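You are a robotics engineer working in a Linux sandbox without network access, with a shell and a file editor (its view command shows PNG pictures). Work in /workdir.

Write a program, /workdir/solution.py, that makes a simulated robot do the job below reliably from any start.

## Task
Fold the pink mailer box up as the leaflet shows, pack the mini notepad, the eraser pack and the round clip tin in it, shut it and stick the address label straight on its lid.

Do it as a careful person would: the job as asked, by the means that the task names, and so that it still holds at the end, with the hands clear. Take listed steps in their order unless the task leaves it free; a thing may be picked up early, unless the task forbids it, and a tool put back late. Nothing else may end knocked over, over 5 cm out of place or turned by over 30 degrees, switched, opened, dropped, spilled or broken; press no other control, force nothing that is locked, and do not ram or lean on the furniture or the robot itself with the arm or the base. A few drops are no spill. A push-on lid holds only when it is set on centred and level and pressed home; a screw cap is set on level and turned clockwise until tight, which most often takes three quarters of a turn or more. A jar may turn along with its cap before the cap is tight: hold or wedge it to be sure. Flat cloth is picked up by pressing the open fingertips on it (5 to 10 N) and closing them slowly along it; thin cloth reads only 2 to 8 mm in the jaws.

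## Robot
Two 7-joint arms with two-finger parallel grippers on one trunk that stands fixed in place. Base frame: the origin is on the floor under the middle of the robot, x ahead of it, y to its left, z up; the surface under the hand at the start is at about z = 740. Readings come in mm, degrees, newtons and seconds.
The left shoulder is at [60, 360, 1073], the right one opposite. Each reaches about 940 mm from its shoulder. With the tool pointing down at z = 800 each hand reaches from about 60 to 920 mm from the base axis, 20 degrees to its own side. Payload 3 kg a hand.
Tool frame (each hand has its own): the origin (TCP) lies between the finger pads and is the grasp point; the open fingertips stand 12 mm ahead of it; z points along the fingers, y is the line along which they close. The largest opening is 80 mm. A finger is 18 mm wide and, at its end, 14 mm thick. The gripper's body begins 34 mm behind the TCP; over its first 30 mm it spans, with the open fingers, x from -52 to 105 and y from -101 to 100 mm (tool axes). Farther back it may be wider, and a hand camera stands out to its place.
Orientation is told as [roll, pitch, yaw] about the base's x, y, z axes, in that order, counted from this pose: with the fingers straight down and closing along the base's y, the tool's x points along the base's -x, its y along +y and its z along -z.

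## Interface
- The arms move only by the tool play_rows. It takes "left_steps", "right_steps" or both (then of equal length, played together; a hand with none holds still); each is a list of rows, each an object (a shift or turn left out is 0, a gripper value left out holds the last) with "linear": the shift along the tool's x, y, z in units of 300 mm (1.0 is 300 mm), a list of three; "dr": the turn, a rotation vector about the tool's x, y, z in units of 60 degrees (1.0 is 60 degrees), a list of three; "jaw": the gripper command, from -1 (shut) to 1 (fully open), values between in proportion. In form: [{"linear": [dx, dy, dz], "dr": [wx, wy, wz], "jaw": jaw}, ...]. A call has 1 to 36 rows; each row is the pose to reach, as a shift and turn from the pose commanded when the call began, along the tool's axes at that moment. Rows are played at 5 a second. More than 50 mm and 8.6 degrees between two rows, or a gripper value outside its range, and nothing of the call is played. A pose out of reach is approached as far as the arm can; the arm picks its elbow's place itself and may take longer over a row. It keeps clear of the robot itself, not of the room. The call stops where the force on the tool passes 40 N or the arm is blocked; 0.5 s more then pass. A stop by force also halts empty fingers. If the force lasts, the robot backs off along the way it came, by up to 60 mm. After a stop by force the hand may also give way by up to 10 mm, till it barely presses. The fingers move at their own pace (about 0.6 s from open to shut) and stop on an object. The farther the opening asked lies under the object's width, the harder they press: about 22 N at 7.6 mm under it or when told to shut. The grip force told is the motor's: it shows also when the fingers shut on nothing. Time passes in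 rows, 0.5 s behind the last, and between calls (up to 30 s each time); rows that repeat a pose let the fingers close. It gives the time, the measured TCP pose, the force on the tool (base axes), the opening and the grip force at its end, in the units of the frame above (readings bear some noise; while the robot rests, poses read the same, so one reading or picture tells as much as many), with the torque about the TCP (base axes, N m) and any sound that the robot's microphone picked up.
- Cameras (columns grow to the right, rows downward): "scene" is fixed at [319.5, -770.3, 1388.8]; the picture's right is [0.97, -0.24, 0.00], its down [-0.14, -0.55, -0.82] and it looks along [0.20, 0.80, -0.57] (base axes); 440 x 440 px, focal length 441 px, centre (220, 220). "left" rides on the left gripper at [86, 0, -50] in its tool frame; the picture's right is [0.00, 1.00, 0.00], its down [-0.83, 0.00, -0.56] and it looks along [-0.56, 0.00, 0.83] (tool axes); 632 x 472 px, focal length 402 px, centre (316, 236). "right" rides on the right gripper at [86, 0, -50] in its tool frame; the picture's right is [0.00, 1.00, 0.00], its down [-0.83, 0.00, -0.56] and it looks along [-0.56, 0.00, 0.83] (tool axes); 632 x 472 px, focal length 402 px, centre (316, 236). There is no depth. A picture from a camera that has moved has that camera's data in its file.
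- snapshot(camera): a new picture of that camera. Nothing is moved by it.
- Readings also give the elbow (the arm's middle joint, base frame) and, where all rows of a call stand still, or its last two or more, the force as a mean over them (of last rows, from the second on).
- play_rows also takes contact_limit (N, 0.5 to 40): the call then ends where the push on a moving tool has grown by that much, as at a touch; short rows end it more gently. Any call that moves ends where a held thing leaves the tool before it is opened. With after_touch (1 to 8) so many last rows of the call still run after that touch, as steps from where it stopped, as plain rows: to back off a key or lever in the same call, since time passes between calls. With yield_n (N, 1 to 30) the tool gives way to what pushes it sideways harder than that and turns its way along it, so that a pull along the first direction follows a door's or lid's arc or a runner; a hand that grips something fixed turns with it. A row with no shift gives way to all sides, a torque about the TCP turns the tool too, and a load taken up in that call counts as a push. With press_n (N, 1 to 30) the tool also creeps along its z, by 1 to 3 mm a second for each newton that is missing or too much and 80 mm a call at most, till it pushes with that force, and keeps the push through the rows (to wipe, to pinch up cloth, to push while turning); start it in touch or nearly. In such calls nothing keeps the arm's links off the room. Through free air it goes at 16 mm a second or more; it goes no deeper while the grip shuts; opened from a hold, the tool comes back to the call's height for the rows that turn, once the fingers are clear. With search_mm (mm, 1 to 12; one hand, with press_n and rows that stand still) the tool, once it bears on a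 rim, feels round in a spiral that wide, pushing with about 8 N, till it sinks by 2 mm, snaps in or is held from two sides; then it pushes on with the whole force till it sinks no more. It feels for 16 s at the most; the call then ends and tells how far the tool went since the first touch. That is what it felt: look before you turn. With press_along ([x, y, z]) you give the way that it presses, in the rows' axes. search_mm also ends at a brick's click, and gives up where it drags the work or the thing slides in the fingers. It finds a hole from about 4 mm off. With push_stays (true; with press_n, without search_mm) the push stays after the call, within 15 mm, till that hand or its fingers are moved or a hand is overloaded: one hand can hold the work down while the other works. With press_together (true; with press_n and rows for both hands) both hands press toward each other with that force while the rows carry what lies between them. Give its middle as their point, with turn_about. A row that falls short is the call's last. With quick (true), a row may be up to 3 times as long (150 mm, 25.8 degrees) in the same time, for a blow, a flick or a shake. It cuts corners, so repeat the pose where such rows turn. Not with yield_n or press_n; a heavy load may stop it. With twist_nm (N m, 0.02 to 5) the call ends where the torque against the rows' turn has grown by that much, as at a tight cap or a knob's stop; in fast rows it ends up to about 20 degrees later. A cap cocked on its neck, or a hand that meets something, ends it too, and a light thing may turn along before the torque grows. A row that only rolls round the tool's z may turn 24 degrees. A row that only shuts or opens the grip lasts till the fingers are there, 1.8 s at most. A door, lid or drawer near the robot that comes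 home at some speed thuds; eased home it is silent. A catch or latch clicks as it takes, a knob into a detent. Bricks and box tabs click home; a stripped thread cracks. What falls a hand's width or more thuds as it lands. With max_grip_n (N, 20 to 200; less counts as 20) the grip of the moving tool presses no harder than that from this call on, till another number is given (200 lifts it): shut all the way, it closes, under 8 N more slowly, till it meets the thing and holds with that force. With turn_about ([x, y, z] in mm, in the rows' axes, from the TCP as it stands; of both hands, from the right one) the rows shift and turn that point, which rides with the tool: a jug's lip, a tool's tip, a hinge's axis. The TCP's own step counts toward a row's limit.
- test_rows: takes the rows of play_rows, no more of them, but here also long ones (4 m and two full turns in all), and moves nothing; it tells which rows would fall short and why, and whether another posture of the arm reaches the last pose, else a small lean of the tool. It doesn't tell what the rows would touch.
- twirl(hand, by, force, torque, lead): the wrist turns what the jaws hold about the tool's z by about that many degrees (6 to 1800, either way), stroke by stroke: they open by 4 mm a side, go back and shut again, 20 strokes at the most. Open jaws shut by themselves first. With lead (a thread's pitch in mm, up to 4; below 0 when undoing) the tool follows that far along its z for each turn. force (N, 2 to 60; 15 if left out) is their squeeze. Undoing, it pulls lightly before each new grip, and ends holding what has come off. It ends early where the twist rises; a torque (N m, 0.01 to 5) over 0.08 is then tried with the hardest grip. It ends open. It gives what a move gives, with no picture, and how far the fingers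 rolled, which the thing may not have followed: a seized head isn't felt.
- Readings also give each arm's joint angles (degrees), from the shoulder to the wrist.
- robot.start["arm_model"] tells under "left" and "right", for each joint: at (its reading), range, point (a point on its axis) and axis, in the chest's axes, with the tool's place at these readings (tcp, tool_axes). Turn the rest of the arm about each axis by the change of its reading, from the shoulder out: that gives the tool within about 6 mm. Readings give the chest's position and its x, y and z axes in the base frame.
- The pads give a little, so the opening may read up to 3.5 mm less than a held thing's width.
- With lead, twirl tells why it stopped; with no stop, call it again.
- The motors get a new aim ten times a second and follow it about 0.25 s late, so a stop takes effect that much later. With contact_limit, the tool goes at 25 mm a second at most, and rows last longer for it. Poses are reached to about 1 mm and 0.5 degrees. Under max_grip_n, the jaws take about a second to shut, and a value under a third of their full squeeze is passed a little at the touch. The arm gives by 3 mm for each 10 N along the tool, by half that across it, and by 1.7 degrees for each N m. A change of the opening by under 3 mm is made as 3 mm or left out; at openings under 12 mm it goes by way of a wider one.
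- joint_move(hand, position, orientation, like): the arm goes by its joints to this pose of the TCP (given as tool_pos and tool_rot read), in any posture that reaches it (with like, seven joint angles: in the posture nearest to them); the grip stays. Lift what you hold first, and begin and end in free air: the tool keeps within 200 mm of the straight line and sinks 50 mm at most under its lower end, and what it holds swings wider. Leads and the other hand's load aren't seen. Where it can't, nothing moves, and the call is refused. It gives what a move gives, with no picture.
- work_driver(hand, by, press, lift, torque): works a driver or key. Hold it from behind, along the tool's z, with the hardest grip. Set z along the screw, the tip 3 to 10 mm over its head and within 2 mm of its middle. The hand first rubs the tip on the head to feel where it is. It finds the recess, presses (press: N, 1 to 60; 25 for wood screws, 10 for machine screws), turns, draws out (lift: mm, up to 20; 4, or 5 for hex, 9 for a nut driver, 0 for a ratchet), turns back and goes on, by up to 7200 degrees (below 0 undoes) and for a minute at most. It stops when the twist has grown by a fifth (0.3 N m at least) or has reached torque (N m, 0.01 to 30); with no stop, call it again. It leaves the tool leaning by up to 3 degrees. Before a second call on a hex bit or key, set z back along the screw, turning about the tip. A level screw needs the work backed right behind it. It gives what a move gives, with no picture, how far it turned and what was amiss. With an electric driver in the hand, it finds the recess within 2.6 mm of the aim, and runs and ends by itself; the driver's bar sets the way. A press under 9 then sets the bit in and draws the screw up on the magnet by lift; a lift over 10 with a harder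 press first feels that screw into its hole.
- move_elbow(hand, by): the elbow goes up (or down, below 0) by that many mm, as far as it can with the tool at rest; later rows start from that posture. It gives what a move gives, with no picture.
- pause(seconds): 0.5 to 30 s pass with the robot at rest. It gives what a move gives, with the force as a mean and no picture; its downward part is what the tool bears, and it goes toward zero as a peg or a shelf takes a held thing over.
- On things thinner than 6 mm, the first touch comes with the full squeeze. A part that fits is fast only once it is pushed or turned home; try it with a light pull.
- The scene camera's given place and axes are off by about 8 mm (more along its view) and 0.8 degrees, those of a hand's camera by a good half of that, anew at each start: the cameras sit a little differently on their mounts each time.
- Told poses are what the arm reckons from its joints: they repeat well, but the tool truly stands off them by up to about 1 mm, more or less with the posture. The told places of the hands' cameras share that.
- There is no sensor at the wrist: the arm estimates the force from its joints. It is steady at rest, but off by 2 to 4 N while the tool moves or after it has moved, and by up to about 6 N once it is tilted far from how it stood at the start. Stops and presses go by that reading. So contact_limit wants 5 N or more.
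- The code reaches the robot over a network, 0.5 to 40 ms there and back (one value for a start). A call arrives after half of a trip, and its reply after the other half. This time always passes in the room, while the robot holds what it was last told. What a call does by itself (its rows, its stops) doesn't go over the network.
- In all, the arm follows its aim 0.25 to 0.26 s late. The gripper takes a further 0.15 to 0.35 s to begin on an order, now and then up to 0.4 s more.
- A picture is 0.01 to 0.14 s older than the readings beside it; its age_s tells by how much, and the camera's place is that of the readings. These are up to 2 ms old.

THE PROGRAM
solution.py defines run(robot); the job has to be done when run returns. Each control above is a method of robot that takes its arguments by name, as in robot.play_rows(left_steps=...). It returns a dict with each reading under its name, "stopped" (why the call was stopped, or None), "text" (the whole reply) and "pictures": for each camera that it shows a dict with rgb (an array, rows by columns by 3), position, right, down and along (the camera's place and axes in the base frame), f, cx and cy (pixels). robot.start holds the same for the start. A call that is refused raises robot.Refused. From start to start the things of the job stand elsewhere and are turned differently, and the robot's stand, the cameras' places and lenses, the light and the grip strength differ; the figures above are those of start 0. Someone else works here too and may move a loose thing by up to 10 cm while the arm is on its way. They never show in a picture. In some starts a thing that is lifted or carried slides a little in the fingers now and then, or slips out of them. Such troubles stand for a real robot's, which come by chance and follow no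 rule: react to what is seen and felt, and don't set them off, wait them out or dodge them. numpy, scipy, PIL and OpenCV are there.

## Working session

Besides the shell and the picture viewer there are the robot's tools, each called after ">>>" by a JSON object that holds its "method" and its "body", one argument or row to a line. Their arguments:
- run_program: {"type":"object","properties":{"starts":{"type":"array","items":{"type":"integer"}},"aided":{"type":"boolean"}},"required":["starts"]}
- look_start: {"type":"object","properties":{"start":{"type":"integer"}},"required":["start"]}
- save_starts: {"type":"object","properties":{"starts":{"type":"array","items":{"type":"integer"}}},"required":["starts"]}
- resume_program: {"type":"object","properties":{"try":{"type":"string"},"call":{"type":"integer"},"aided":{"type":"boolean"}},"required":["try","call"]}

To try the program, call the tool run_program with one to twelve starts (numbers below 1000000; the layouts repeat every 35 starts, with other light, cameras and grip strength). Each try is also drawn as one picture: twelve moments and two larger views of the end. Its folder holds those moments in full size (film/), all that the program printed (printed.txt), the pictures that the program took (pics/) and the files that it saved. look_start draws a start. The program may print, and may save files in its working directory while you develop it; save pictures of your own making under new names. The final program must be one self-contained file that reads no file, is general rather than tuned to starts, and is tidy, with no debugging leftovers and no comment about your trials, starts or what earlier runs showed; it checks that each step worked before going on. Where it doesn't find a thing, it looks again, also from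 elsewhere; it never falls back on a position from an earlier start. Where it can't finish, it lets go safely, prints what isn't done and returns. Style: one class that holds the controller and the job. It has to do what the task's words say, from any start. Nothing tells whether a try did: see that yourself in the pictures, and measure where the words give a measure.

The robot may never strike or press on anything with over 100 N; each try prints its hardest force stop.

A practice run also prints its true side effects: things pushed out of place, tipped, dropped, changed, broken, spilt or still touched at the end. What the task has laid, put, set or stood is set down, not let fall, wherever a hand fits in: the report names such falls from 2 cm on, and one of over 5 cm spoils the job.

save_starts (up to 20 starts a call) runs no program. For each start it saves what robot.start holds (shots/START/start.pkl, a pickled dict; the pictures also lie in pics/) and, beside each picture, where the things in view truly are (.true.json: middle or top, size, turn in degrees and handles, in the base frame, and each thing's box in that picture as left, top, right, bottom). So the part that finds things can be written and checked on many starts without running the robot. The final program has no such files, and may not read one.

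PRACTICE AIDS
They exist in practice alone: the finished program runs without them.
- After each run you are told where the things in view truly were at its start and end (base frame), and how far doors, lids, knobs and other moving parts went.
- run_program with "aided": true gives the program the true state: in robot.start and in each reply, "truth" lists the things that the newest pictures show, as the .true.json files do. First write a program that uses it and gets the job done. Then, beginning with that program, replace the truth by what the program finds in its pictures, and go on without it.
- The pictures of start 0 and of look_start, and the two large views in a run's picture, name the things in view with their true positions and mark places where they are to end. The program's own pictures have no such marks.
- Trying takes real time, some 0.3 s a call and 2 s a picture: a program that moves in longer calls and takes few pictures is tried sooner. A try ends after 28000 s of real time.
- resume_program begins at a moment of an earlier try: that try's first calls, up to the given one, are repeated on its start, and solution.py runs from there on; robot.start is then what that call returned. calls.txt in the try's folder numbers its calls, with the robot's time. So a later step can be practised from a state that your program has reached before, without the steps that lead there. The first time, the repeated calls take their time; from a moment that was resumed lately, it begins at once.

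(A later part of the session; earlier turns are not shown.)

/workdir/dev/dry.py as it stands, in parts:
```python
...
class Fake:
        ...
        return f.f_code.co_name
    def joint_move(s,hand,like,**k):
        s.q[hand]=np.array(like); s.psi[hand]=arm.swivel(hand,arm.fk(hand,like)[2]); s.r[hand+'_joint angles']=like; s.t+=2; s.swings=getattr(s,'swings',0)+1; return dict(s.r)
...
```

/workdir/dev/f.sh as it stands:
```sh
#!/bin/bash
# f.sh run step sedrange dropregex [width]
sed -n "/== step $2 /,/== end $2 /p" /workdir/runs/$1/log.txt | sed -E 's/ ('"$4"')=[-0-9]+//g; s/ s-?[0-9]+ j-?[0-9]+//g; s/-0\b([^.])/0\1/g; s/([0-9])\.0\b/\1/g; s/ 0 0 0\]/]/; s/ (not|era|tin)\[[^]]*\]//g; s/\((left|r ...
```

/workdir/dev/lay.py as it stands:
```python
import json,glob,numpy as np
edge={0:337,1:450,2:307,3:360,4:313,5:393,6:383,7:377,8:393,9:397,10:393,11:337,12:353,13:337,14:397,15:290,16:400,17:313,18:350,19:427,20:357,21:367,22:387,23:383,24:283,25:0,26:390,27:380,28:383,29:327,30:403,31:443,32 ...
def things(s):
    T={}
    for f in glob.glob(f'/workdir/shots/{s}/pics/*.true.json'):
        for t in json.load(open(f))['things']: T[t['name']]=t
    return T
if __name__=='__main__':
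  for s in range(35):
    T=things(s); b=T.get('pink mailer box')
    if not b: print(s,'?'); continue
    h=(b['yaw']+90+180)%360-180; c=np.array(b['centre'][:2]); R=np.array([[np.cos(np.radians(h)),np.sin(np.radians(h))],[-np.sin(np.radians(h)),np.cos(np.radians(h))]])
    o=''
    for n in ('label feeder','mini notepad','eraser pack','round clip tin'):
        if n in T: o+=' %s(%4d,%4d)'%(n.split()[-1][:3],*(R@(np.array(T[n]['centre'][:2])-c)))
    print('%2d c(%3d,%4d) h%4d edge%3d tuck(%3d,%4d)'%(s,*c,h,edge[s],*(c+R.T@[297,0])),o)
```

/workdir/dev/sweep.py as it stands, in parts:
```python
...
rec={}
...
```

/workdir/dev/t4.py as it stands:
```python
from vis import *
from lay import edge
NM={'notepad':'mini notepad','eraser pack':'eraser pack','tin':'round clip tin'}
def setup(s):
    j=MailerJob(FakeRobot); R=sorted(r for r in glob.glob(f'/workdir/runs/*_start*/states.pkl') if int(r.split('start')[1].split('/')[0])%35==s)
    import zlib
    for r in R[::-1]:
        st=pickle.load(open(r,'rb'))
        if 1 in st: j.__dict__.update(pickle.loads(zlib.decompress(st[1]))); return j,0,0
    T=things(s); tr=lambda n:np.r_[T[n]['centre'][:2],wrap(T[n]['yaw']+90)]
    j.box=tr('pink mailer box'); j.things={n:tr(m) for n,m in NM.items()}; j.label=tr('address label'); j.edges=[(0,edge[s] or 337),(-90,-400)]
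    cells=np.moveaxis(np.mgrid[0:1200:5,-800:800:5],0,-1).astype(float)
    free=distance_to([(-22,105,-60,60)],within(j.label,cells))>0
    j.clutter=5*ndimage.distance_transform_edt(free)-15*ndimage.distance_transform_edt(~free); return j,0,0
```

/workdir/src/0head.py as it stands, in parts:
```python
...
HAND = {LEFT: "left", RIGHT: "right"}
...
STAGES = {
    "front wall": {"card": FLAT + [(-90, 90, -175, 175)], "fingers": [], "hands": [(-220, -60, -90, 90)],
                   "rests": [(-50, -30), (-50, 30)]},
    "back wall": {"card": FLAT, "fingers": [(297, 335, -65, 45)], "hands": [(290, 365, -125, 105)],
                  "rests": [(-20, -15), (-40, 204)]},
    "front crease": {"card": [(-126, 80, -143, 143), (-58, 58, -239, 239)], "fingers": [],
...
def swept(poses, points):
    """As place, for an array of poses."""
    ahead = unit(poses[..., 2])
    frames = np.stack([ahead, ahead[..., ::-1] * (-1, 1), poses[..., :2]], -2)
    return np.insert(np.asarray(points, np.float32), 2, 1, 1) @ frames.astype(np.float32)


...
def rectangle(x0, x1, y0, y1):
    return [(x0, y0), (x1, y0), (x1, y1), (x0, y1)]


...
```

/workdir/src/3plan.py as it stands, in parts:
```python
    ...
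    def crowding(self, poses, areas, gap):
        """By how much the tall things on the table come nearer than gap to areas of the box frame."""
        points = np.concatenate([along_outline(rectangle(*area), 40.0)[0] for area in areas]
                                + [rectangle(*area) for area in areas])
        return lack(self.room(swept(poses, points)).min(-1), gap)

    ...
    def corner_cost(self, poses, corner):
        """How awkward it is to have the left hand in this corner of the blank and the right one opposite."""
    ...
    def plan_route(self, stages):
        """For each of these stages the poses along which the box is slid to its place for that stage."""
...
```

```bash
cd /workdir && sed -i 's/^    def joint_move(s,hand,like/    def test_rows(s,**k): return dict(text="")\n&/' dev/dry.py && python dev/sweep.py
```

```text
front wall fold_front_wall 1 x-269..-226 y-61..1 z18 d49;
back wall raise_lid -1 x253..285 y-120..-113 z41 d26; x261..284 y84..91 z44 d12; x370..370 y-32..-32 z44 d5;
back wall hold_left_wall 1 x-102..-102 y180..239 z40 d44; x-25..25 y262..334 z15 d95; x102..102 y180..239 z40 d44;
back wall fold_back_wall -1 x273..284 y-93..-93 z50 d15;
front crease crease_front_wall -1 x-236..-205 y-57..-20 z70 d46;
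front crease let_go 1 x-25..25 y314..314 z50 d24;
right side hold_for 1 x-122..-122 y75..125 z50 d42;
right side fold_ear -1 x-213..-85 y-271..-63 z27 d88; x55..55 y-306..-306 z54 d5; x86..250 y-267..-45 z6 d98;
right side straighten_walls -1 x-131..-131 y-180..-180 z68 d6; x-109..-86 y-129..-18 z36 d29;
right side fold_side_wall -1 x-120..-120 y-115..-49 z77 d40;
right side let_go 1 x-125..-70 y75..205 z62 d67; x-46..16 y255..282 z65 d43;
left side fold_ear 1 x-213..-130 y63..271 z29 d88; x55..55 y306..306 z54 d5; x85..247 y44..254 z8 d98;
left side straighten_walls 1 x-131..-131 y180..180 z68 d6;
closing hold_ridge -1 x-122..-122 y-143..-93 z73 d12;
closing press_ridge 1 x-31..31 y237..239 z77 d9;
closing press_ridge -1 x-31..19 y-237..-237 z77 d7;
closing can_reach -1 x-293..-115 y-595..-502 z9 d387; x-258..-142 y-498..-460 z51 d306;
```

```bash
cd /workdir && cat >> dev/sweep.py <<'E'
for st in ('right side','left side','closing','back wall','front crease'):
    P=np.concatenate([np.concatenate(v) for k,v in rec.items() if k[0]==st and k[1] not in('pick_up','pack','stick_label','can_reach')]); P=P[P[:,2]<78]
    o=[]
    for y in range(-400,-90,30):
        Q=P[(P[:,1]>=y)&(P[:,1]<y+30)]
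        if len(Q): o.append('%d:%.0f..%.0f'%(y,Q[:,0].min(),Q[:,0].max()))
    print(st,*o)
E
python dev/sweep.py | tail -5
cat > dev/sb.py <<'E'
from vis import *
import t4,sys
j,_,_=t4.setup(14); way=j.plan_route(list(STAGES))['front wall']; print(way[[0,1,2,3,5,8,12,-1]].round())
for x,y in rectangle(-1,1,-1,1):
    print(x,y,'corner',j.corner_cost(way,(70*x,155*y))[:12].round())
    for side in HAND:
        for yaw in range(-180,181,45):
            hands=np.c_[swept(way,[(72*x*side,160*y*side)])[:,0],way[:,2]+side*yaw]; own=side*hands[:,2]
            if -170<own[0]<90 and side<0: print('  ',side,yaw,j.crowding(hands,[(-31,31,-102,102),(-110,54,-25,25)],15)[:8].round())
E
python dev/sb.py
```

```text
right side -400:-41..21 -370:-41..21 -340:-120..44 -310:-120..146 -280:-137..209 -250:-124..248 -220:-206..245 -190:-213..221 -160:-213..232 -130:-138..249 -100:-125..247
left side -220:-43..19 -190:-43..19 -160:-122..42 -130:-122..42 -100:-122..42
closing -250:-31..19 -220:-43..19 -190:-43..101 -160:-122..96 -130:-122..93 -100:-122..48
back wall -160:1..139 -130:255..351 -100:-42..326
front crease -160:-157..8 -100:-128..7
[[633. -19. 130.]
 [633. -19. 125.]
 [633. -19. 120.]
 [633. -19. 115.]
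 [633. -19. 105.]
 [633. -19.  90.]
 [623.  -7.  70.]
 [473.  17. -15.]]
-1 -1 corner [ 66. 113. 159. 203. 245. 286. 324. 359. 391. 420. 446. 469.]
   -1 0 [0. 0. 0. 0. 0. 0. 0. 0.]
   -1 45 [0. 0. 0. 0. 0. 0. 0. 0.]
   -1 90 [0. 0. 0. 0. 0. 0. 0. 0.]
   -1 135 [0. 0. 0. 0. 0. 0. 0. 0.]
   -1 180 [0. 0. 0. 0. 0. 0. 0. 0.]
1 -1 corner [  0.   0.   0.   0.   0.   0.   0.   0.  17.  38.  79. 126.]
   -1 0 [ 90. 105. 135. 105.  90.  60.  10.   0.]
   -1 45 [180. 165. 143.  77.  30.   0.   0.   0.]
   -1 90 [105. 135. 120.  90.  60.  45.   5.   0.]
   -1 135 [165. 150. 135.  90.  30.   0.   0.   0.]
   -1 180 [90. 45.  0.  0.  0.  0.  0.  0.]
1 1 corner [297. 261. 222. 182. 139.  94.  49.   9.   0.   0.   0.   0.]
   -1 0 [60. 62. 75. 90. 90. 90. 75. 60.]
   -1 45 [69. 75. 90. 90. 90. 75. 60. 30.]
   -1 90 [10. 10.  5.  0.  0.  0.  0.  0.]
   -1 135 [ 0.  0.  0.  0.  5.  5.  5. 10.]
   -1 180 [60. 62. 75. 90. 90. 90. 75. 60.]
-1 1 corner [476. 474. 468. 458. 445. 427. 406. 381. 353. 322. 287. 251.]
   -1 0 [ 0.  0.  0.  0.  0.  0. 10. 30.]
   -1 45 [0. 0. 0. 0. 0. 0. 5. 5.]
   -1 90 [0. 0. 0. 0. 0. 0. 0. 0.]
   -1 135 [0. 0. 0. 0. 0. 0. 0. 0.]
   -1 180 [ 0.  0.  0.  0.  0.  0. 10. 30.]
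```

```bash
cd /workdir; sed -n "/== step 3 /,/== end 3 /p" runs/088_start9/log.txt | grep -E "route|raise_lid:108[01]|fit" | sed -E 's/ (f|b|l|lbe|lfe|rbe|rfe)=[-0-9]+//g' | cut -c1-230 | head -14; for r in 088_start4 088_start29 088_start32 088_start24 088_start2 088_start13 085_start18 085_start12 085_start20 085_start3; do sed -n "/== step 3 /,/== end 3 /p" runs/$r/log.txt | grep -E "raise_lid" | head -1 | grep -o -E "(s-?[0-9]+ j-?[0-9]+|box\[.*)" | tr '\n' ' '; echo; done
```

```text
167 route b[486 -119 1.5]1 f[616 12.7 -8.5]15 r[616 12.7 -8.5]1 l[556 -11.3 -8.5]7 c[556 -11.3 -8.5]1
177 #99 raise_lid:1080 l[-16.2 34 171 -1.5 4.6 -0] F[-2.0 2.0 2.0] w66.1 g0 s-3 j9 r[314 10.3 170 -2.9 0 0] F[-1.0 1.0 -1.0] w47.6 g0 s1 j-1 box[487 -120 1.0] left hand out of reach, approached as far as the arm can: row 11 (row 1
179 #100 raise_lid:1081 l[-15.4 29 14.0 0 5.2 0.4] F[-0 0 -1.0] w66.1 g0 s-5 j7 box[487 -120 1.0]
180 #101 raise_lid:1081 l[-15.3 30 4.8 0 5.2 0.4] F[1.0 0 -0] w66.1 g0 s-5 j7 box[487 -120 1.0]
181 #102 raise_lid:1081 l[-14.6 28 4.1 0 4.7 -0] F[-1.0 1.0 1.0] w66.1 g0 s-5 j6 box[488 -121 1.0] row 4 (left hand): the force on the tool passed its limit at 40 N (the readings are from after the stop)
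198 fit 0.96 [487 -120 1.5] | true box[488 -121 1.0] | err [-0.9 0.8 0.5]
204 #117 raise_lid:1080 l[-14.2 37 175 -2.0 4.7 0.6] F[-2.0 0 -1.0] w66.1 g0 s-3 j8 r[315 9.8 169 -3.1 0 0] F[-1.0 1.0 -2.0] w47.6 g0 s1 j-1 box[488 -121 1.0] left hand out of reach, approached as far as the arm can: row 11 (row 1
207 #118 raise_lid:1081 l[-15.9 30 13.7 0 4.9 0] F[0 1.0 0] w66.1 g0 s-4 j6 box[488 -121 1.0]
208 #119 raise_lid:1081 l[-15.4 30 4.1 0 4.9 0] F[-0 -0 0] w66.1 g0 s-4 j6 box[488 -121 1.0]
209 #120 raise_lid:1081 l[-14.3 29 4.1 0.3 4.5 -0] F[-1.0 1.0 1.0] w66.1 g0 s-4 j6 box[489 -122 1.0] row 4 (left hand): the force on the tool passed its limit at 40 N (the readings are from after the stop)
227 fit 0.87 [487 -121 1.5] | true box[489 -122 1.0] | err [-2.1 0.8 0.5]
232 #135 raise_lid:1080 l[-15.2 38 173 -1.9 4.8 0] F[-2.0 1.0 -1.0] w66.1 g0 s-3 j7 r[315 11.0 170 -2.9 0 -0] F[-3.0 -0 0] w47.6 g0 s2 j-1 box[489 -122 1.0] left hand out of reach, approached as far as the arm can: row 11 (row 11:
234 #136 raise_lid:1081 l[-15.0 29 13.8 -0 5.0 0] F[2.0 0 0] w66.1 g0 s-4 j6 box[489 -122 1.0]
235 #137 raise_lid:1081 l[-14.5 30 4.1 0 4.9 0] F[0 -1.0 3.0] w66.1 g0 s-4 j5 box[489 -122 1.0]
s-6 j30 s-1 j2 box[394 -91 -6.0] 
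s-7 j28 s-1 j0 box[436 -80 6.0] 
s-3 j14 s-3 j3 box[493 -2.0 -15.0] 
s-1 j19 s-1 j2 box[391 -29 7.0] 
s-2 j27 s5 j-7 box[412 -8.0 2.0] 
s-7 j26 s-3 j3 box[441 -85 -4.0] 
s-3 j15 s-3 j4 box[460 -23 -9.0] 
s-2 j20 s1 j-1 box[440 5.0 -6.0] 
s-2 j15 s8 j-9 box[440 -25 4.0] 
s-7 j28 s1 j0 box[442 -72 5.0] 
```

```bash
cd /workdir && dev/f.sh 088_start13 18 '1,40p' 'f|b|l|lbe|lfe|rbe|rfe|rw|rr|riw|lw|lr|liw|lwg|rwg|t' 175 | grep -v set_swivel | head -24; echo; dev/f.sh 088_start2 18 '1,40p' 'f|b|l|lbe|lfe|rbe|rfe|rw|rr|riw|lw|lr|liw|lwg|rwg|t' 175 | grep -v set_swivel | head -22
```

```text
step 18 stick the label on
stick_label:1376 l[40 260 220 -90 -0.4 30] F[-1 -2 -1] w79.9 g0 lab[-91 -459 75 -21 0]
stick_label:1377 r[-152 438 199 20 -0.3 0] F[0 1 0] w79.7 g0 lab[-91 -459 75 -21 0]
stick_label:1383 r[-153 436 125 -51 -18.1 -55] F[-2 0 -1] w23.9 g0 lab[-91 -459 75 -21 0]
stick_label:1384 r[-149 439 80 -51 -17.9 -55] F[-2 0 -1] w23.9 g0 lab[-91 -459 75 -21 0]
stick_label:1385 r[-121 450 78 -51 -17.8 -55] F[-3 0 -1] w23.9 g0 lab[-91 -459 75 -21 0]
stick_label:1386 r[-118 451 87 -51 -18.5 -56] F[-2 -1 2] w0.4 g42 lab[-87 -461 85 -21 3] row 3  force on the tool passed its limit at 40 N (the readings are from after the sto
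back_off:1502 l[40 260 220 -90 -0.4 30] F[0 -2 -1] w79.9 g0 lab[-88 -460 85 -21 0]
back_off:1503 l[40 261 274 -90 -0.3 30] F[0 -2 -1] w79.9 g0 lab[-88 -461 85 -21 0]
park:330 l[29 344 276 -46 0 0] F[0 -4 0] w79.9 g0 lab[-88 -460 85 -22 0]
back_off:1502 r[-119 451 86 -51 -18.4 -55] F[-2 0 -2] w20.4 g0 lab[-91 -458 81 -22 8]
back_off:1503 r[-118 452 275 -51 -18.5 -54] F[-2 -1 -2] w20.4 g0 lab[-103 -455 245 -22 50]
park:330 r[23 315 274 -44 0 0] F[-2 -2 1] w20.4 g0 lab[34 -298 250 -47 90]
measure:1467 l[-25 184 275 -60 -5 9] F[0 -1 0] w79.9 g0 r[-26 186 275 -60 -5.1 8.6] F[-1 0 1] w79.7 g0 lab[-47 -167 241 -66 94]
0.60 [528 -14.6 0.7] | true lab[-55 -171 239 -43 90] | err [1.1 -0.6 -0.3]
measure:1467 l[5.1 226 345 -60 -4.9 9.1] F[0 -3 0] w79.9 g0 r[5.2 225 345 -60 -4.8 8.9] F[-1 2 0] w79.7 g0 lab[-25 -227 312 -83 71]
0.60 [527 -13.8 0.5] | true lab[-26 -214 309 -74 90] | err [0.3 0 -0.5]
measure:1467 l[-95 264 345 -60 -5 9.1] F[0 -1 0] w79.9 g0 r[-95 265 344 -60 -5 9.3] F[0 0 1] w79.7 g0 lab[-123 -254 309 -51 85]
0.61 [527 -14 0.5] | true lab[-127 -251 309 -40 92] | err [0 0 -0.5]
end 18 lab[-127 -251 309 -40 92]

step 18 stick the label on
stick_label:1376 l[40 260 220 -90 0 30] F[1 -4 2] w80 g0 lab[-128 -314 75 -11 0]
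stick_label:1377 r[-186 305 201 11 0.3 -0.3] F[1 -2 0] w80 g0 lab[-128 -314 75 -11 0]
stick_label:1383 r[-189 305 124 -56 -21 -60] F[-2 -1 3] w24.6 g0 lab[-128 -314 75 -11 0]
stick_label:1384 r[-183 305 81 -56 -20 -60] F[-1 -2 2] w24.6 g0 lab[-128 -314 75 -11 0]
stick_label:1385 r[-154 311 78 -56 -21 -60] F[-4 -1 2] w24.6 g0 lab[-128 -314 75 -11 0]
stick_label:1386 r[-152 312 95 -56 -21 -61] F[-3 -4 4] w5.5 g38 lab[-134 -313 100 -6 61] row 7  force on the tool passed its limit at 40 N (the readings are from after the sto
back_off:1502 l[40 261 220 -90 0 30] F[4 -2 1] w80 g0 lab[-123 -309 93 -2 7] row 3  force on the tool passed its limit at 40 N (the readings are from after the stop)
back_off:1502 r[-154 311 98 -56 -21 -61] F[-1 -1 2] w80 g0 lab[-119 -312 102 -32 47]
back_off:1503 r[-115 309 275 -56 -21 -61] F[-1 0 0] w80 g0 lab[-105 -291 268 -62 110]
park:330 r[50 286 275 -50 0 0] F[-1 -2 2] w80 g0 lab[61 -270 281 -77 169]
back_off:1502 l[40 260 220 -90 0 30] F[3 -2 1] w80 g0 lab[61 -270 281 -77 168]
back_off:1503 l[40 260 275 -90 0 30] F[3 -2 1] w80 g0 lab[61 -270 281 -77 168]
park:330 l[-11.7 397 275 -40 0 0] F[3 -1 0] w80 g0 lab[61 -270 281 -77 168]
measure:1467 l[-26 191 275 -60 -4.9 9.1] F[1 -2 1] w80 g0 r[-26 178 275 -60 -5.1 8.9] F[-1 -2 2] w80 g0 lab[-18 -161 285 -68 163]
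0.79 [537 -67 -5.1] | true lab[-18 -161 285 -68 163] | err [0.7 2.5 0]
stick_label:1376 l[41 260 220 -90 0 30] F[1 -4 2] w80 g0 lab[-18 -161 285 -68 163]
stick_label:1377 r[-186 304 199 11.2 0 0] F[0 -1 1] w80 g0 lab[-168 -304 205 42 169]
stick_label:1383 r[-188 304 125 -56 -20 -61] F[-2 -1 2] w23.8 g0 lab[-184 -285 94 -20 102]
stick_label:1384 r[-183 305 81 -56 -20 -60] F[-2 -3 2] w23.8 g0 lab[-179 -286 50 -20 103]
stick_label:1385 r[-157 311 80 -56 -20 -60] F[-17 0 8] w22.6 g0 lab[-153 -289 49 -3 105]
stick_label:1386 r[-156 310 82 -57 -20 -60] F[-12 1 1] w8.2 g40 lab[-157 -289 45 25 90]
```

```bash
cd /workdir && for r in 088_start4 088_start29 088_start32 088_start9 085_start18 085_start12 085_start20 085_start3 088_start13 088_start2; do echo -n "$r "; dev/f.sh $r 18 '1,40p' 'f|b|l|lbe|lfe|rbe|rfe|rw|rr|riw|lw|lr|liw|lwg|rwg|t' 175 | grep stick_label | sed -n '5,7p' | sed -E 's/stick_label:[0-9]+ //; s/r\[\S+ \S+ (\S+)[^]]*\]/z\1/; s/box\[[^]]*\]//; s/lab\[\S+ \S+ /lab[/; s/row ([0-9]+) .*/STOP\1/' | tr '\n' '|'; echo; done; grep -A3 "touch_table:1056" runs/088_start4/log.txt | grep -B1 -A3 "passed its" | cut -c1-200 | head -8
```

```text
088_start4 z78 F[0 -1 2] w23.8 g0  lab[75 26 0]|z89 F[-4 -2 21] w0.6 g33  lab[84 26 1]|z123 F[-1 -2 -1] w0.3 g33  lab[102 26 41]|
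088_start29 z77 F[-1 1 0] w24.1 g0  lab[75 3 0]|z87 F[-2 1 16] w0.4 g23  lab[84 3 0]|z122 F[0 1 -1] w0.4 g23  lab[102 3 43]|
088_start32 z78 F[0 -2 0] w24.4 g0 lab[75 33 0]|z88 F[-3 0 19] w0.5 g29 lab[84 33 0]|z122 F[-2 -2 0] w0.5 g30 lab[102 33 41]|
088_start9 z78 F[2 -4 2] w23.8 g0  lab[75 -29 0]|z89 F[0 -2 18] w0.3 g43  lab[84 -29 0]|z123 F[-1 -4 1] w0.3 g42  lab[101 -29 41]|
085_start18 z78 F[1 1 0] w23.8 g0  lab[75 -38 0]|z87 F[4 -2 12] w0.3 g44  lab[94 -39 46]|z123 F[1 0 -1] w0.3 g44  lab[102 -39 43]|
085_start12 z77 F[1 -4 -2] w24.1 g0  lab[75 15 0]|z87 F[1 -2 18] w0.3 g27  lab[84 15 0]|z122 F[1 -2 -3] w0.3 g28  lab[102 15 42]|
085_start20 z78 F[-1 1 -1] w24.5 g0  lab[75 -29 0]|z88 F[-4 0 19] w0.8 g28  lab[84 -29 0]|z122 F[0 0 0] w0.4 g27  lab[102 -29 41]|
085_start3 z79 F[0 -4 3] w24.6 g0  lab[76 32 0]|z88 F[-1 1 19] w0.4 g37  lab[84 33 0]|z124 F[2 0 1] w0.4 g37  lab[102 33 42]|
088_start13 z78 F[-3 0 -1] w23.9 g0 lab[75 -21 0]|z87 F[-2 -1 2] w0.4 g42 lab[85 -21 3] STOP3|
088_start2 z78 F[-4 -1 2] w24.6 g0 lab[75 -11 0]|z95 F[-3 -4 4] w5.5 g38 lab[100 -6 61] STOP7|l[41 260 220 -90 0 30] F[1 -4 2] w80 g0 lab[285 -68 163]|
62 #39 touch_table:1055 r[-71 163 8.4 -0 -0 0] F[0 -0 0] w3.1 g0 s-1 j2 box[457 -100 -4.0]
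64 #40 touch_table:1056 r[-71 163 0 -0 -0 0] F[1.0 0 0] w3.1 g0 s1 j-1 box[457 -100 -4.0] row 9 (right hand): the force on the tool passed its limit at 40 N (the readings are from after the stop)
66 #42 back_off:1502 l[77 176 1.0 1.2 -0 -0.4] F[10.0 20.0 1.0] w77.0 g0 s-3 j4 box[458 -115 -6.0] row 1 (right hand): the force on the tool passed its limit at 40 N (the readings are from after the s
67 #43 back_off:1502 r[-78 176 0.6 0 0.9 -1.1] F[-9.0 -24 6.0] w16.8 g0 s1 j-1 box[456 -116 -7.0]
69 #44 back_off:1503 r[-63 170 275 0 0.8 -1.2] F[1.0 -1.0 -1.0] w20.7 g0 s14 j20 rfe=20 box[452 -124 -6.0]
--
```

```bash
cd /workdir && sed -n '/def votes/,/def map_table/p' src/2vision.py; sed -n '/def snap/,/def project/p' src/2vision.py | head -50
```

```text
    def votes(self, views, colours, points):
        """For each point, in how many views it shows one of the colours."""
        return sum(self.sample(sum(self.pixels_of(view, colour) for colour in colours),
                               self.project(view, points)) for view in views)

    # ------------------------------------------------------------------ measuring the box

    def panel_frames(self):
        """For each panel the turn and shift that take its points from the flat blank to the base frame."""
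        frames = {"floor": (rz(self.box[2]), np.r_[self.box[:2], TABLE])}
        for name, (parent, point, out, _) in list(PANELS.items())[1:]:
            fold, crease = turn((out[1], -out[0], 0), self.folds[name]), np.r_[point, 1.5]
            matrix, shift = frames[parent]
            frames[name] = matrix @ fold, matrix @ (crease - fold @ crease) + shift
        return [np.array(part) for part in zip(*frames.values())]

    def render(self, view):
        """The pixels that the box's model covers, and its edges as panel numbers, points in the blank,
        normals in the picture and pixels."""
        position = self.camera(view)[0]
        covered = np.zeros(view["pink"].shape, np.uint8)
        parts = [(np.zeros(0, int), np.zeros((0, 3)), np.zeros((0, 2)), np.zeros((0, 2)))]
        for number, (matrix, shift, panel) in enumerate(zip(*self.panel_frames(), PANELS.values())):
            face = 3.0 * (matrix[:, 2] @ (position - shift) > 1.5)
            corners = np.insert(panel[3], 2, face, 1) @ matrix.T + shift
            if ((corners - position) @ view["axes"][2]).min() < 15:
                continue
            cv2.fillPoly(covered, [np.round(self.project(view, corners) * 8).astype(np.int32)], 1, shift=3)
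            points, directions = np.insert(OUTLINES[number][0], 2, face, 1), OUTLINES[number][1] @ matrix.T[:2]
            pixels, ahead = self.project(view, points @ matrix.T + shift + np.stack([0 * directions, directions]))
            normals = (ahead - pixels)[:, ::-1] * (1, -1)
            normals /= np.maximum(np.linalg.norm(normals, axis=1, keepdims=True), 1e-6)
            parts.append((np.full(len(points), number), points, normals, pixels))
        return covered, *(np.concatenate(part) for part in zip(*parts))

    def hidden(self, view, points):
        """Which points of the base frame lie behind a panel of the box."""
        matrices, shifts = self.panel_frames()
        eye = (self.camera(view)[0] - shifts)[:, None] @ matrices
        rays = (points - shifts[:, None]) @ matrices - eye
        share = (1.5 - eye[..., 2:]) / np.where(rays[..., 2:] == 0, 1e-6, rays[..., 2:])
        hits = (eye + share * rays)[..., :2]
        inside = (share > 0) & (share < 0.97) & (hits > BOUNDS[:, :1]) & (hits < BOUNDS[:, 1:])
        return inside.all(2).any(0)

    def agreement(self, view):
        """How well the model covers what is pink in a view, and how many of its edges lie on edges in it."""
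        covered, numbers, points, normals, pixels = self.render(view)
        matrices, shifts = self.panel_frames()
        seen = ~self.hidden(view, np.einsum("nij,nj->ni", matrices[numbers], points) + shifts[numbers])
        across = pixels[:, None] + np.arange(-3, 3.1, 1.5)[:, None] * normals[:, None]
        light = np.log(self.sample(view["light"], across, np.nan))
        contrast = np.minimum(abs(light[:, 2:] - light[:, :-2]).max(1) / 0.2, 1)
        return view["marks"][covered > 0].sum() / 100 + np.nansum(contrast[seen] - 0.4)

    def scan_crease(self, views, name, angles):
        """Sets a crease to that of the angles which agrees best with the views."""
        expected, scores = self.folds[name], []
        for self.folds[name] in angles:
            scores.append(sum(map(self.agreement, views)))
        self.folds[name] = angles[np.argmax(scores - 0.02 * abs(angles - expected))]

    def match_outline(self, view, reach):
        """Pairs points of the box's expected outline with the pink edge found within reach (pixels) of them.

        Returns panel numbers, points in the blank, outward normals and found pixels, and the number of
        outline points that lie in the picture."""
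        covered, numbers, points, normals, pixels = self.render(view)
        near = self.sample(covered, pixels[:, None] + np.array([-5, -2.5, 2.5, 5])[:, None] * normals[:, None], 0.5)
        normals *= np.sign(near[:, :2].sum(1) - near[:, 2:].sum(1))[:, None]
        keep = abs(near[:, :2].sum(1) - near[:, 2:].sum(1)) > 1.9
        numbers, points, normals, pixels = numbers[keep], points[keep], normals[keep], pixels[keep]
        if not keep.any():
            return numbers, points, normals, pixels, 0

        steps = np.arange(-reach - 4, reach + 4.1, 0.5)
        line = pixels[:, None] + steps[:, None] * normals[:, None]
        pink, light = self.sample(view["pink"], line, np.nan), self.sample(view["light"], line, 1.0)
        inner, outer = pink[:, :-16] + pink[:, 3:-13], pink[:, 16:] + pink[:, 13:-3]
        scale = light[:, :-16] + light[:, 3:-13]
        drop = (pink[:, 6:-10] - pink[:, 10:-6]) / scale * (1 - 0.5 * (steps[8:-8] / reach) ** 2)
        drop = np.where((inner > 0.55 * scale) & (outer < 0.4 * inner), drop, -1.0)
        best, rows = drop.argmax(1), np.arange(len(drop))
        found = drop[rows, best] > 0
        window = best[:, None] + np.arange(2, 15)
        level = (2 * pink[rows[:, None], window] - outer[rows, best, None]) \
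            / np.maximum(inner - outer, 1e-3)[rows, best, None]
        offset = steps[best + 2] - 0.25 + 0.5 * np.clip(level, 0, 1).sum(1)
        found &= np.isfinite(offset)
        target = pixels + offset[:, None] * normals
        return numbers[found], points[found], normals[found], target[found], len(found)

    def fit_box(self, views, loose, reaches=(20, 10, 5, 3), calibrate=False):
        """Moves the box's model onto the views. loose: how unsure each crease's angle is beforehand.

        Returns the share of the outline that was found where the model has it."""
        names = list(loose)
        cameras = list(self.camera_error) if calibrate else []
        spread = np.r_[40, 40, 15, [loose[name] for name in names], [4, 4, 9, 0.5, 0.5, 0.5] * len(cameras)]
        prior = np.r_[self.box, [self.folds[name] for name in names], np.zeros(6 * len(cameras))]
        values = prior.copy()

        def misfit(values):
            self.box = values[:3].copy()
            self.folds.update(zip(names, values[3:]))
            self.camera_error.update(zip(cameras, values[3 + len(names):].reshape(-1, 6).copy()))
            matrices, shifts = self.panel_frames()
            return np.concatenate([
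                ((self.project(view, np.einsum("nij,nj->ni", matrices[numbers], points) + shifts[numbers])
                  - target) * normals).sum(1) for view, (numbers, points, normals, target, _) in zip(views, matches)])

        for reach in reaches:
            matches = [self.match_outline(view, reach) for view in views]
            for _ in range(3):
                error = misfit(values)
                slopes = np.array([misfit(values + step) - error for step in np.eye(len(values)) * 0.01]).T * 100
                weight = 1 / (1 + (error / (0.3 * reach)) ** 2) ** 2 / 9
                normal = slopes.T @ (slopes * weight[:, None]) + np.diag(spread ** -2.0)
                values = values - np.linalg.solve(normal, slopes.T @ (weight * error) + (values - prior) / spread ** 2)
            error = misfit(values)
        return (abs(error) < 2.5).sum() / max(sum(match[4] for match in matches), 1)

    def search_box(self, views, shifts, turns):
        """Puts the box's model where, of these shifts and turns, it best covers what is pink."""
        inside = []
        for matrix, shift, panel in zip(*self.panel_frames(), PANELS.values()):
            middle = panel[3].mean(0)
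            points = middle + 0.8 * (along_outline(panel[3], 45.0)[0].reshape(-1, 2) - middle)
            inside += list(np.c_[points, np.full(len(points), 1.5)] @ matrix.T + shift)
        inside = np.array(inside) - np.r_[self.box[:2], 0]
        moves = np.array([(self.box[0] + x, self.box[1] + y, 0) for x in shifts for y in shifts])
        scores = np.array([sum(self.sample(view["marks"], self.project(view, inside @ rz(angle).T + moves[:, None]))
                               for view in views).sum(1) for angle in turns])
        angle, move = np.unravel_index(scores.argmax(), scores.shape)
        self.box = np.r_[moves[move, :2], wrap(self.box[2] + turns[angle])]

    # ------------------------------------------------------------------ measuring the rest of the table

    def patches(self, view, mask, height, area):
        """Outlines, on a level plane, of the whole patches of a mask that have about this area."""
        mask = cv2.medianBlur(mask.astype(np.uint8), 3)
        mask = ndimage.binary_fill_holes(cv2.morphologyEx(mask, cv2.MORPH_CLOSE, np.ones((5, 5), np.uint8)))
        size = 1 + 2 * min(int(6 * view["f"] / (view["position"][2] - TABLE - height)), 15)
        disc = cv2.getStructuringElement(cv2.MORPH_ELLIPSE, (size, size))
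        mask = cv2.morphologyEx(mask.astype(np.uint8), cv2.MORPH_OPEN, disc)
        for contour in cv2.findContours(mask, cv2.RETR_EXTERNAL, cv2.CHAIN_APPROX_SIMPLE)[0]:
            pixels = cv2.convexHull(contour)[:, 0]
            if len(pixels) > 3 and pixels.min() > 0 and (pixels.max(0) < np.array(mask.shape[::-1]) - 1).all():
                outline = self.on_plane(view, pixels, height).astype(np.float32)
                if 0.75 < cv2.contourArea(outline) / area < 1.7:
                    yield outline

    def find_thing(self, name, views):
        """The pose (x, y, direction of the long side) of a thing that lies flat, or None."""
        size = np.array(THINGS[name])
        found = []
        for view in views:
            position = self.camera(view)[0]
            area = size.prod() * (np.pi / 4 if name == "tin" else 1)
            for outline in self.patches(view, self.pixels_of(view, name), 16, area):
                middle, sides, angle = cv2.minAreaRect(outline)
                near_side = (position[:2] - middle) * 16 / (position[2] - TABLE)
                if name == "tin":
                    angles = [np.degrees(np.arctan2(near_side[1], near_side[0]))]
                else:
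                    angles = [angle, angle + 90]
                for angle in angles:
                    axes = unit(np.array([angle, angle + 90]))
                    low, high, seen = (outline @ axes.T).min(0), (outline @ axes.T).max(0), axes @ near_side
                    excess = high - low - size
                    misfit = abs(excess - np.clip(excess, 0, abs(seen))).max()
                    if misfit < 6:
                        middle = ((low + high) / 2 - np.clip(seen / 3, -1, 1) * excess / 2) @ axes
                        found.append((misfit + np.linalg.norm(position - [*middle, TABLE]) / 100, *middle, angle))
        return np.array(min(found)[1:]) if found else None

    def find_label(self, views, height=75.0):
        """The pose of the label; on the feeder its heading points from the free end into the feeder."""
        found = []
        for view in views:
            bright = np.percentile(view["light"][self.pixels_of(view, "wood") | self.pixels_of(view, "card")], 60)
            paper = ~self.pixels_of(view, "wood") & (abs(view["pink"]) < 0.3 * view["light"])
            for gain in (1.1, 1.35):
                for outline in self.patches(view, paper & (view["light"] > gain * bright), height, 64 * 80):
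                    middle, sides, angle = cv2.minAreaRect(outline)
                    angle += 90 * (sides[1] > sides[0])
                    misfit = abs(np.sort(sides) - (64, 80)).max()
                    ends = np.array([place(np.r_[middle, angle + flip], rectangle(55, 85, -35, 35)) for flip in (0, 180)])
                    light = self.sample(view["light"], self.project(view, np.insert(ends, 2, TABLE + height, 2)), 255)
                    if misfit < 7:
                        distance = np.linalg.norm(self.camera(view)[0] - [*middle, TABLE + height])
                        found.append((misfit + distance / 100, *middle, wrap(angle + 180 * light.mean(1).argmin())))
        return np.array(min(found)[1:]) if found else None

    def map_table(self, views):
    def snap(self, side):
        name = HAND[side]
        return self.view(self.robot.snapshot(camera=name)["pictures"][name], name)

    @staticmethod
    def pixels_of(view, colour):
        return view["colour"] == list(COLOURS).index(colour)

    def camera(self, view):
        error = self.camera_error[view["name"]]
        return view["position"] + error[:3] @ view["axes"], rotation(error[3:]) @ view["axes"]

    def project(self, view, points):
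```

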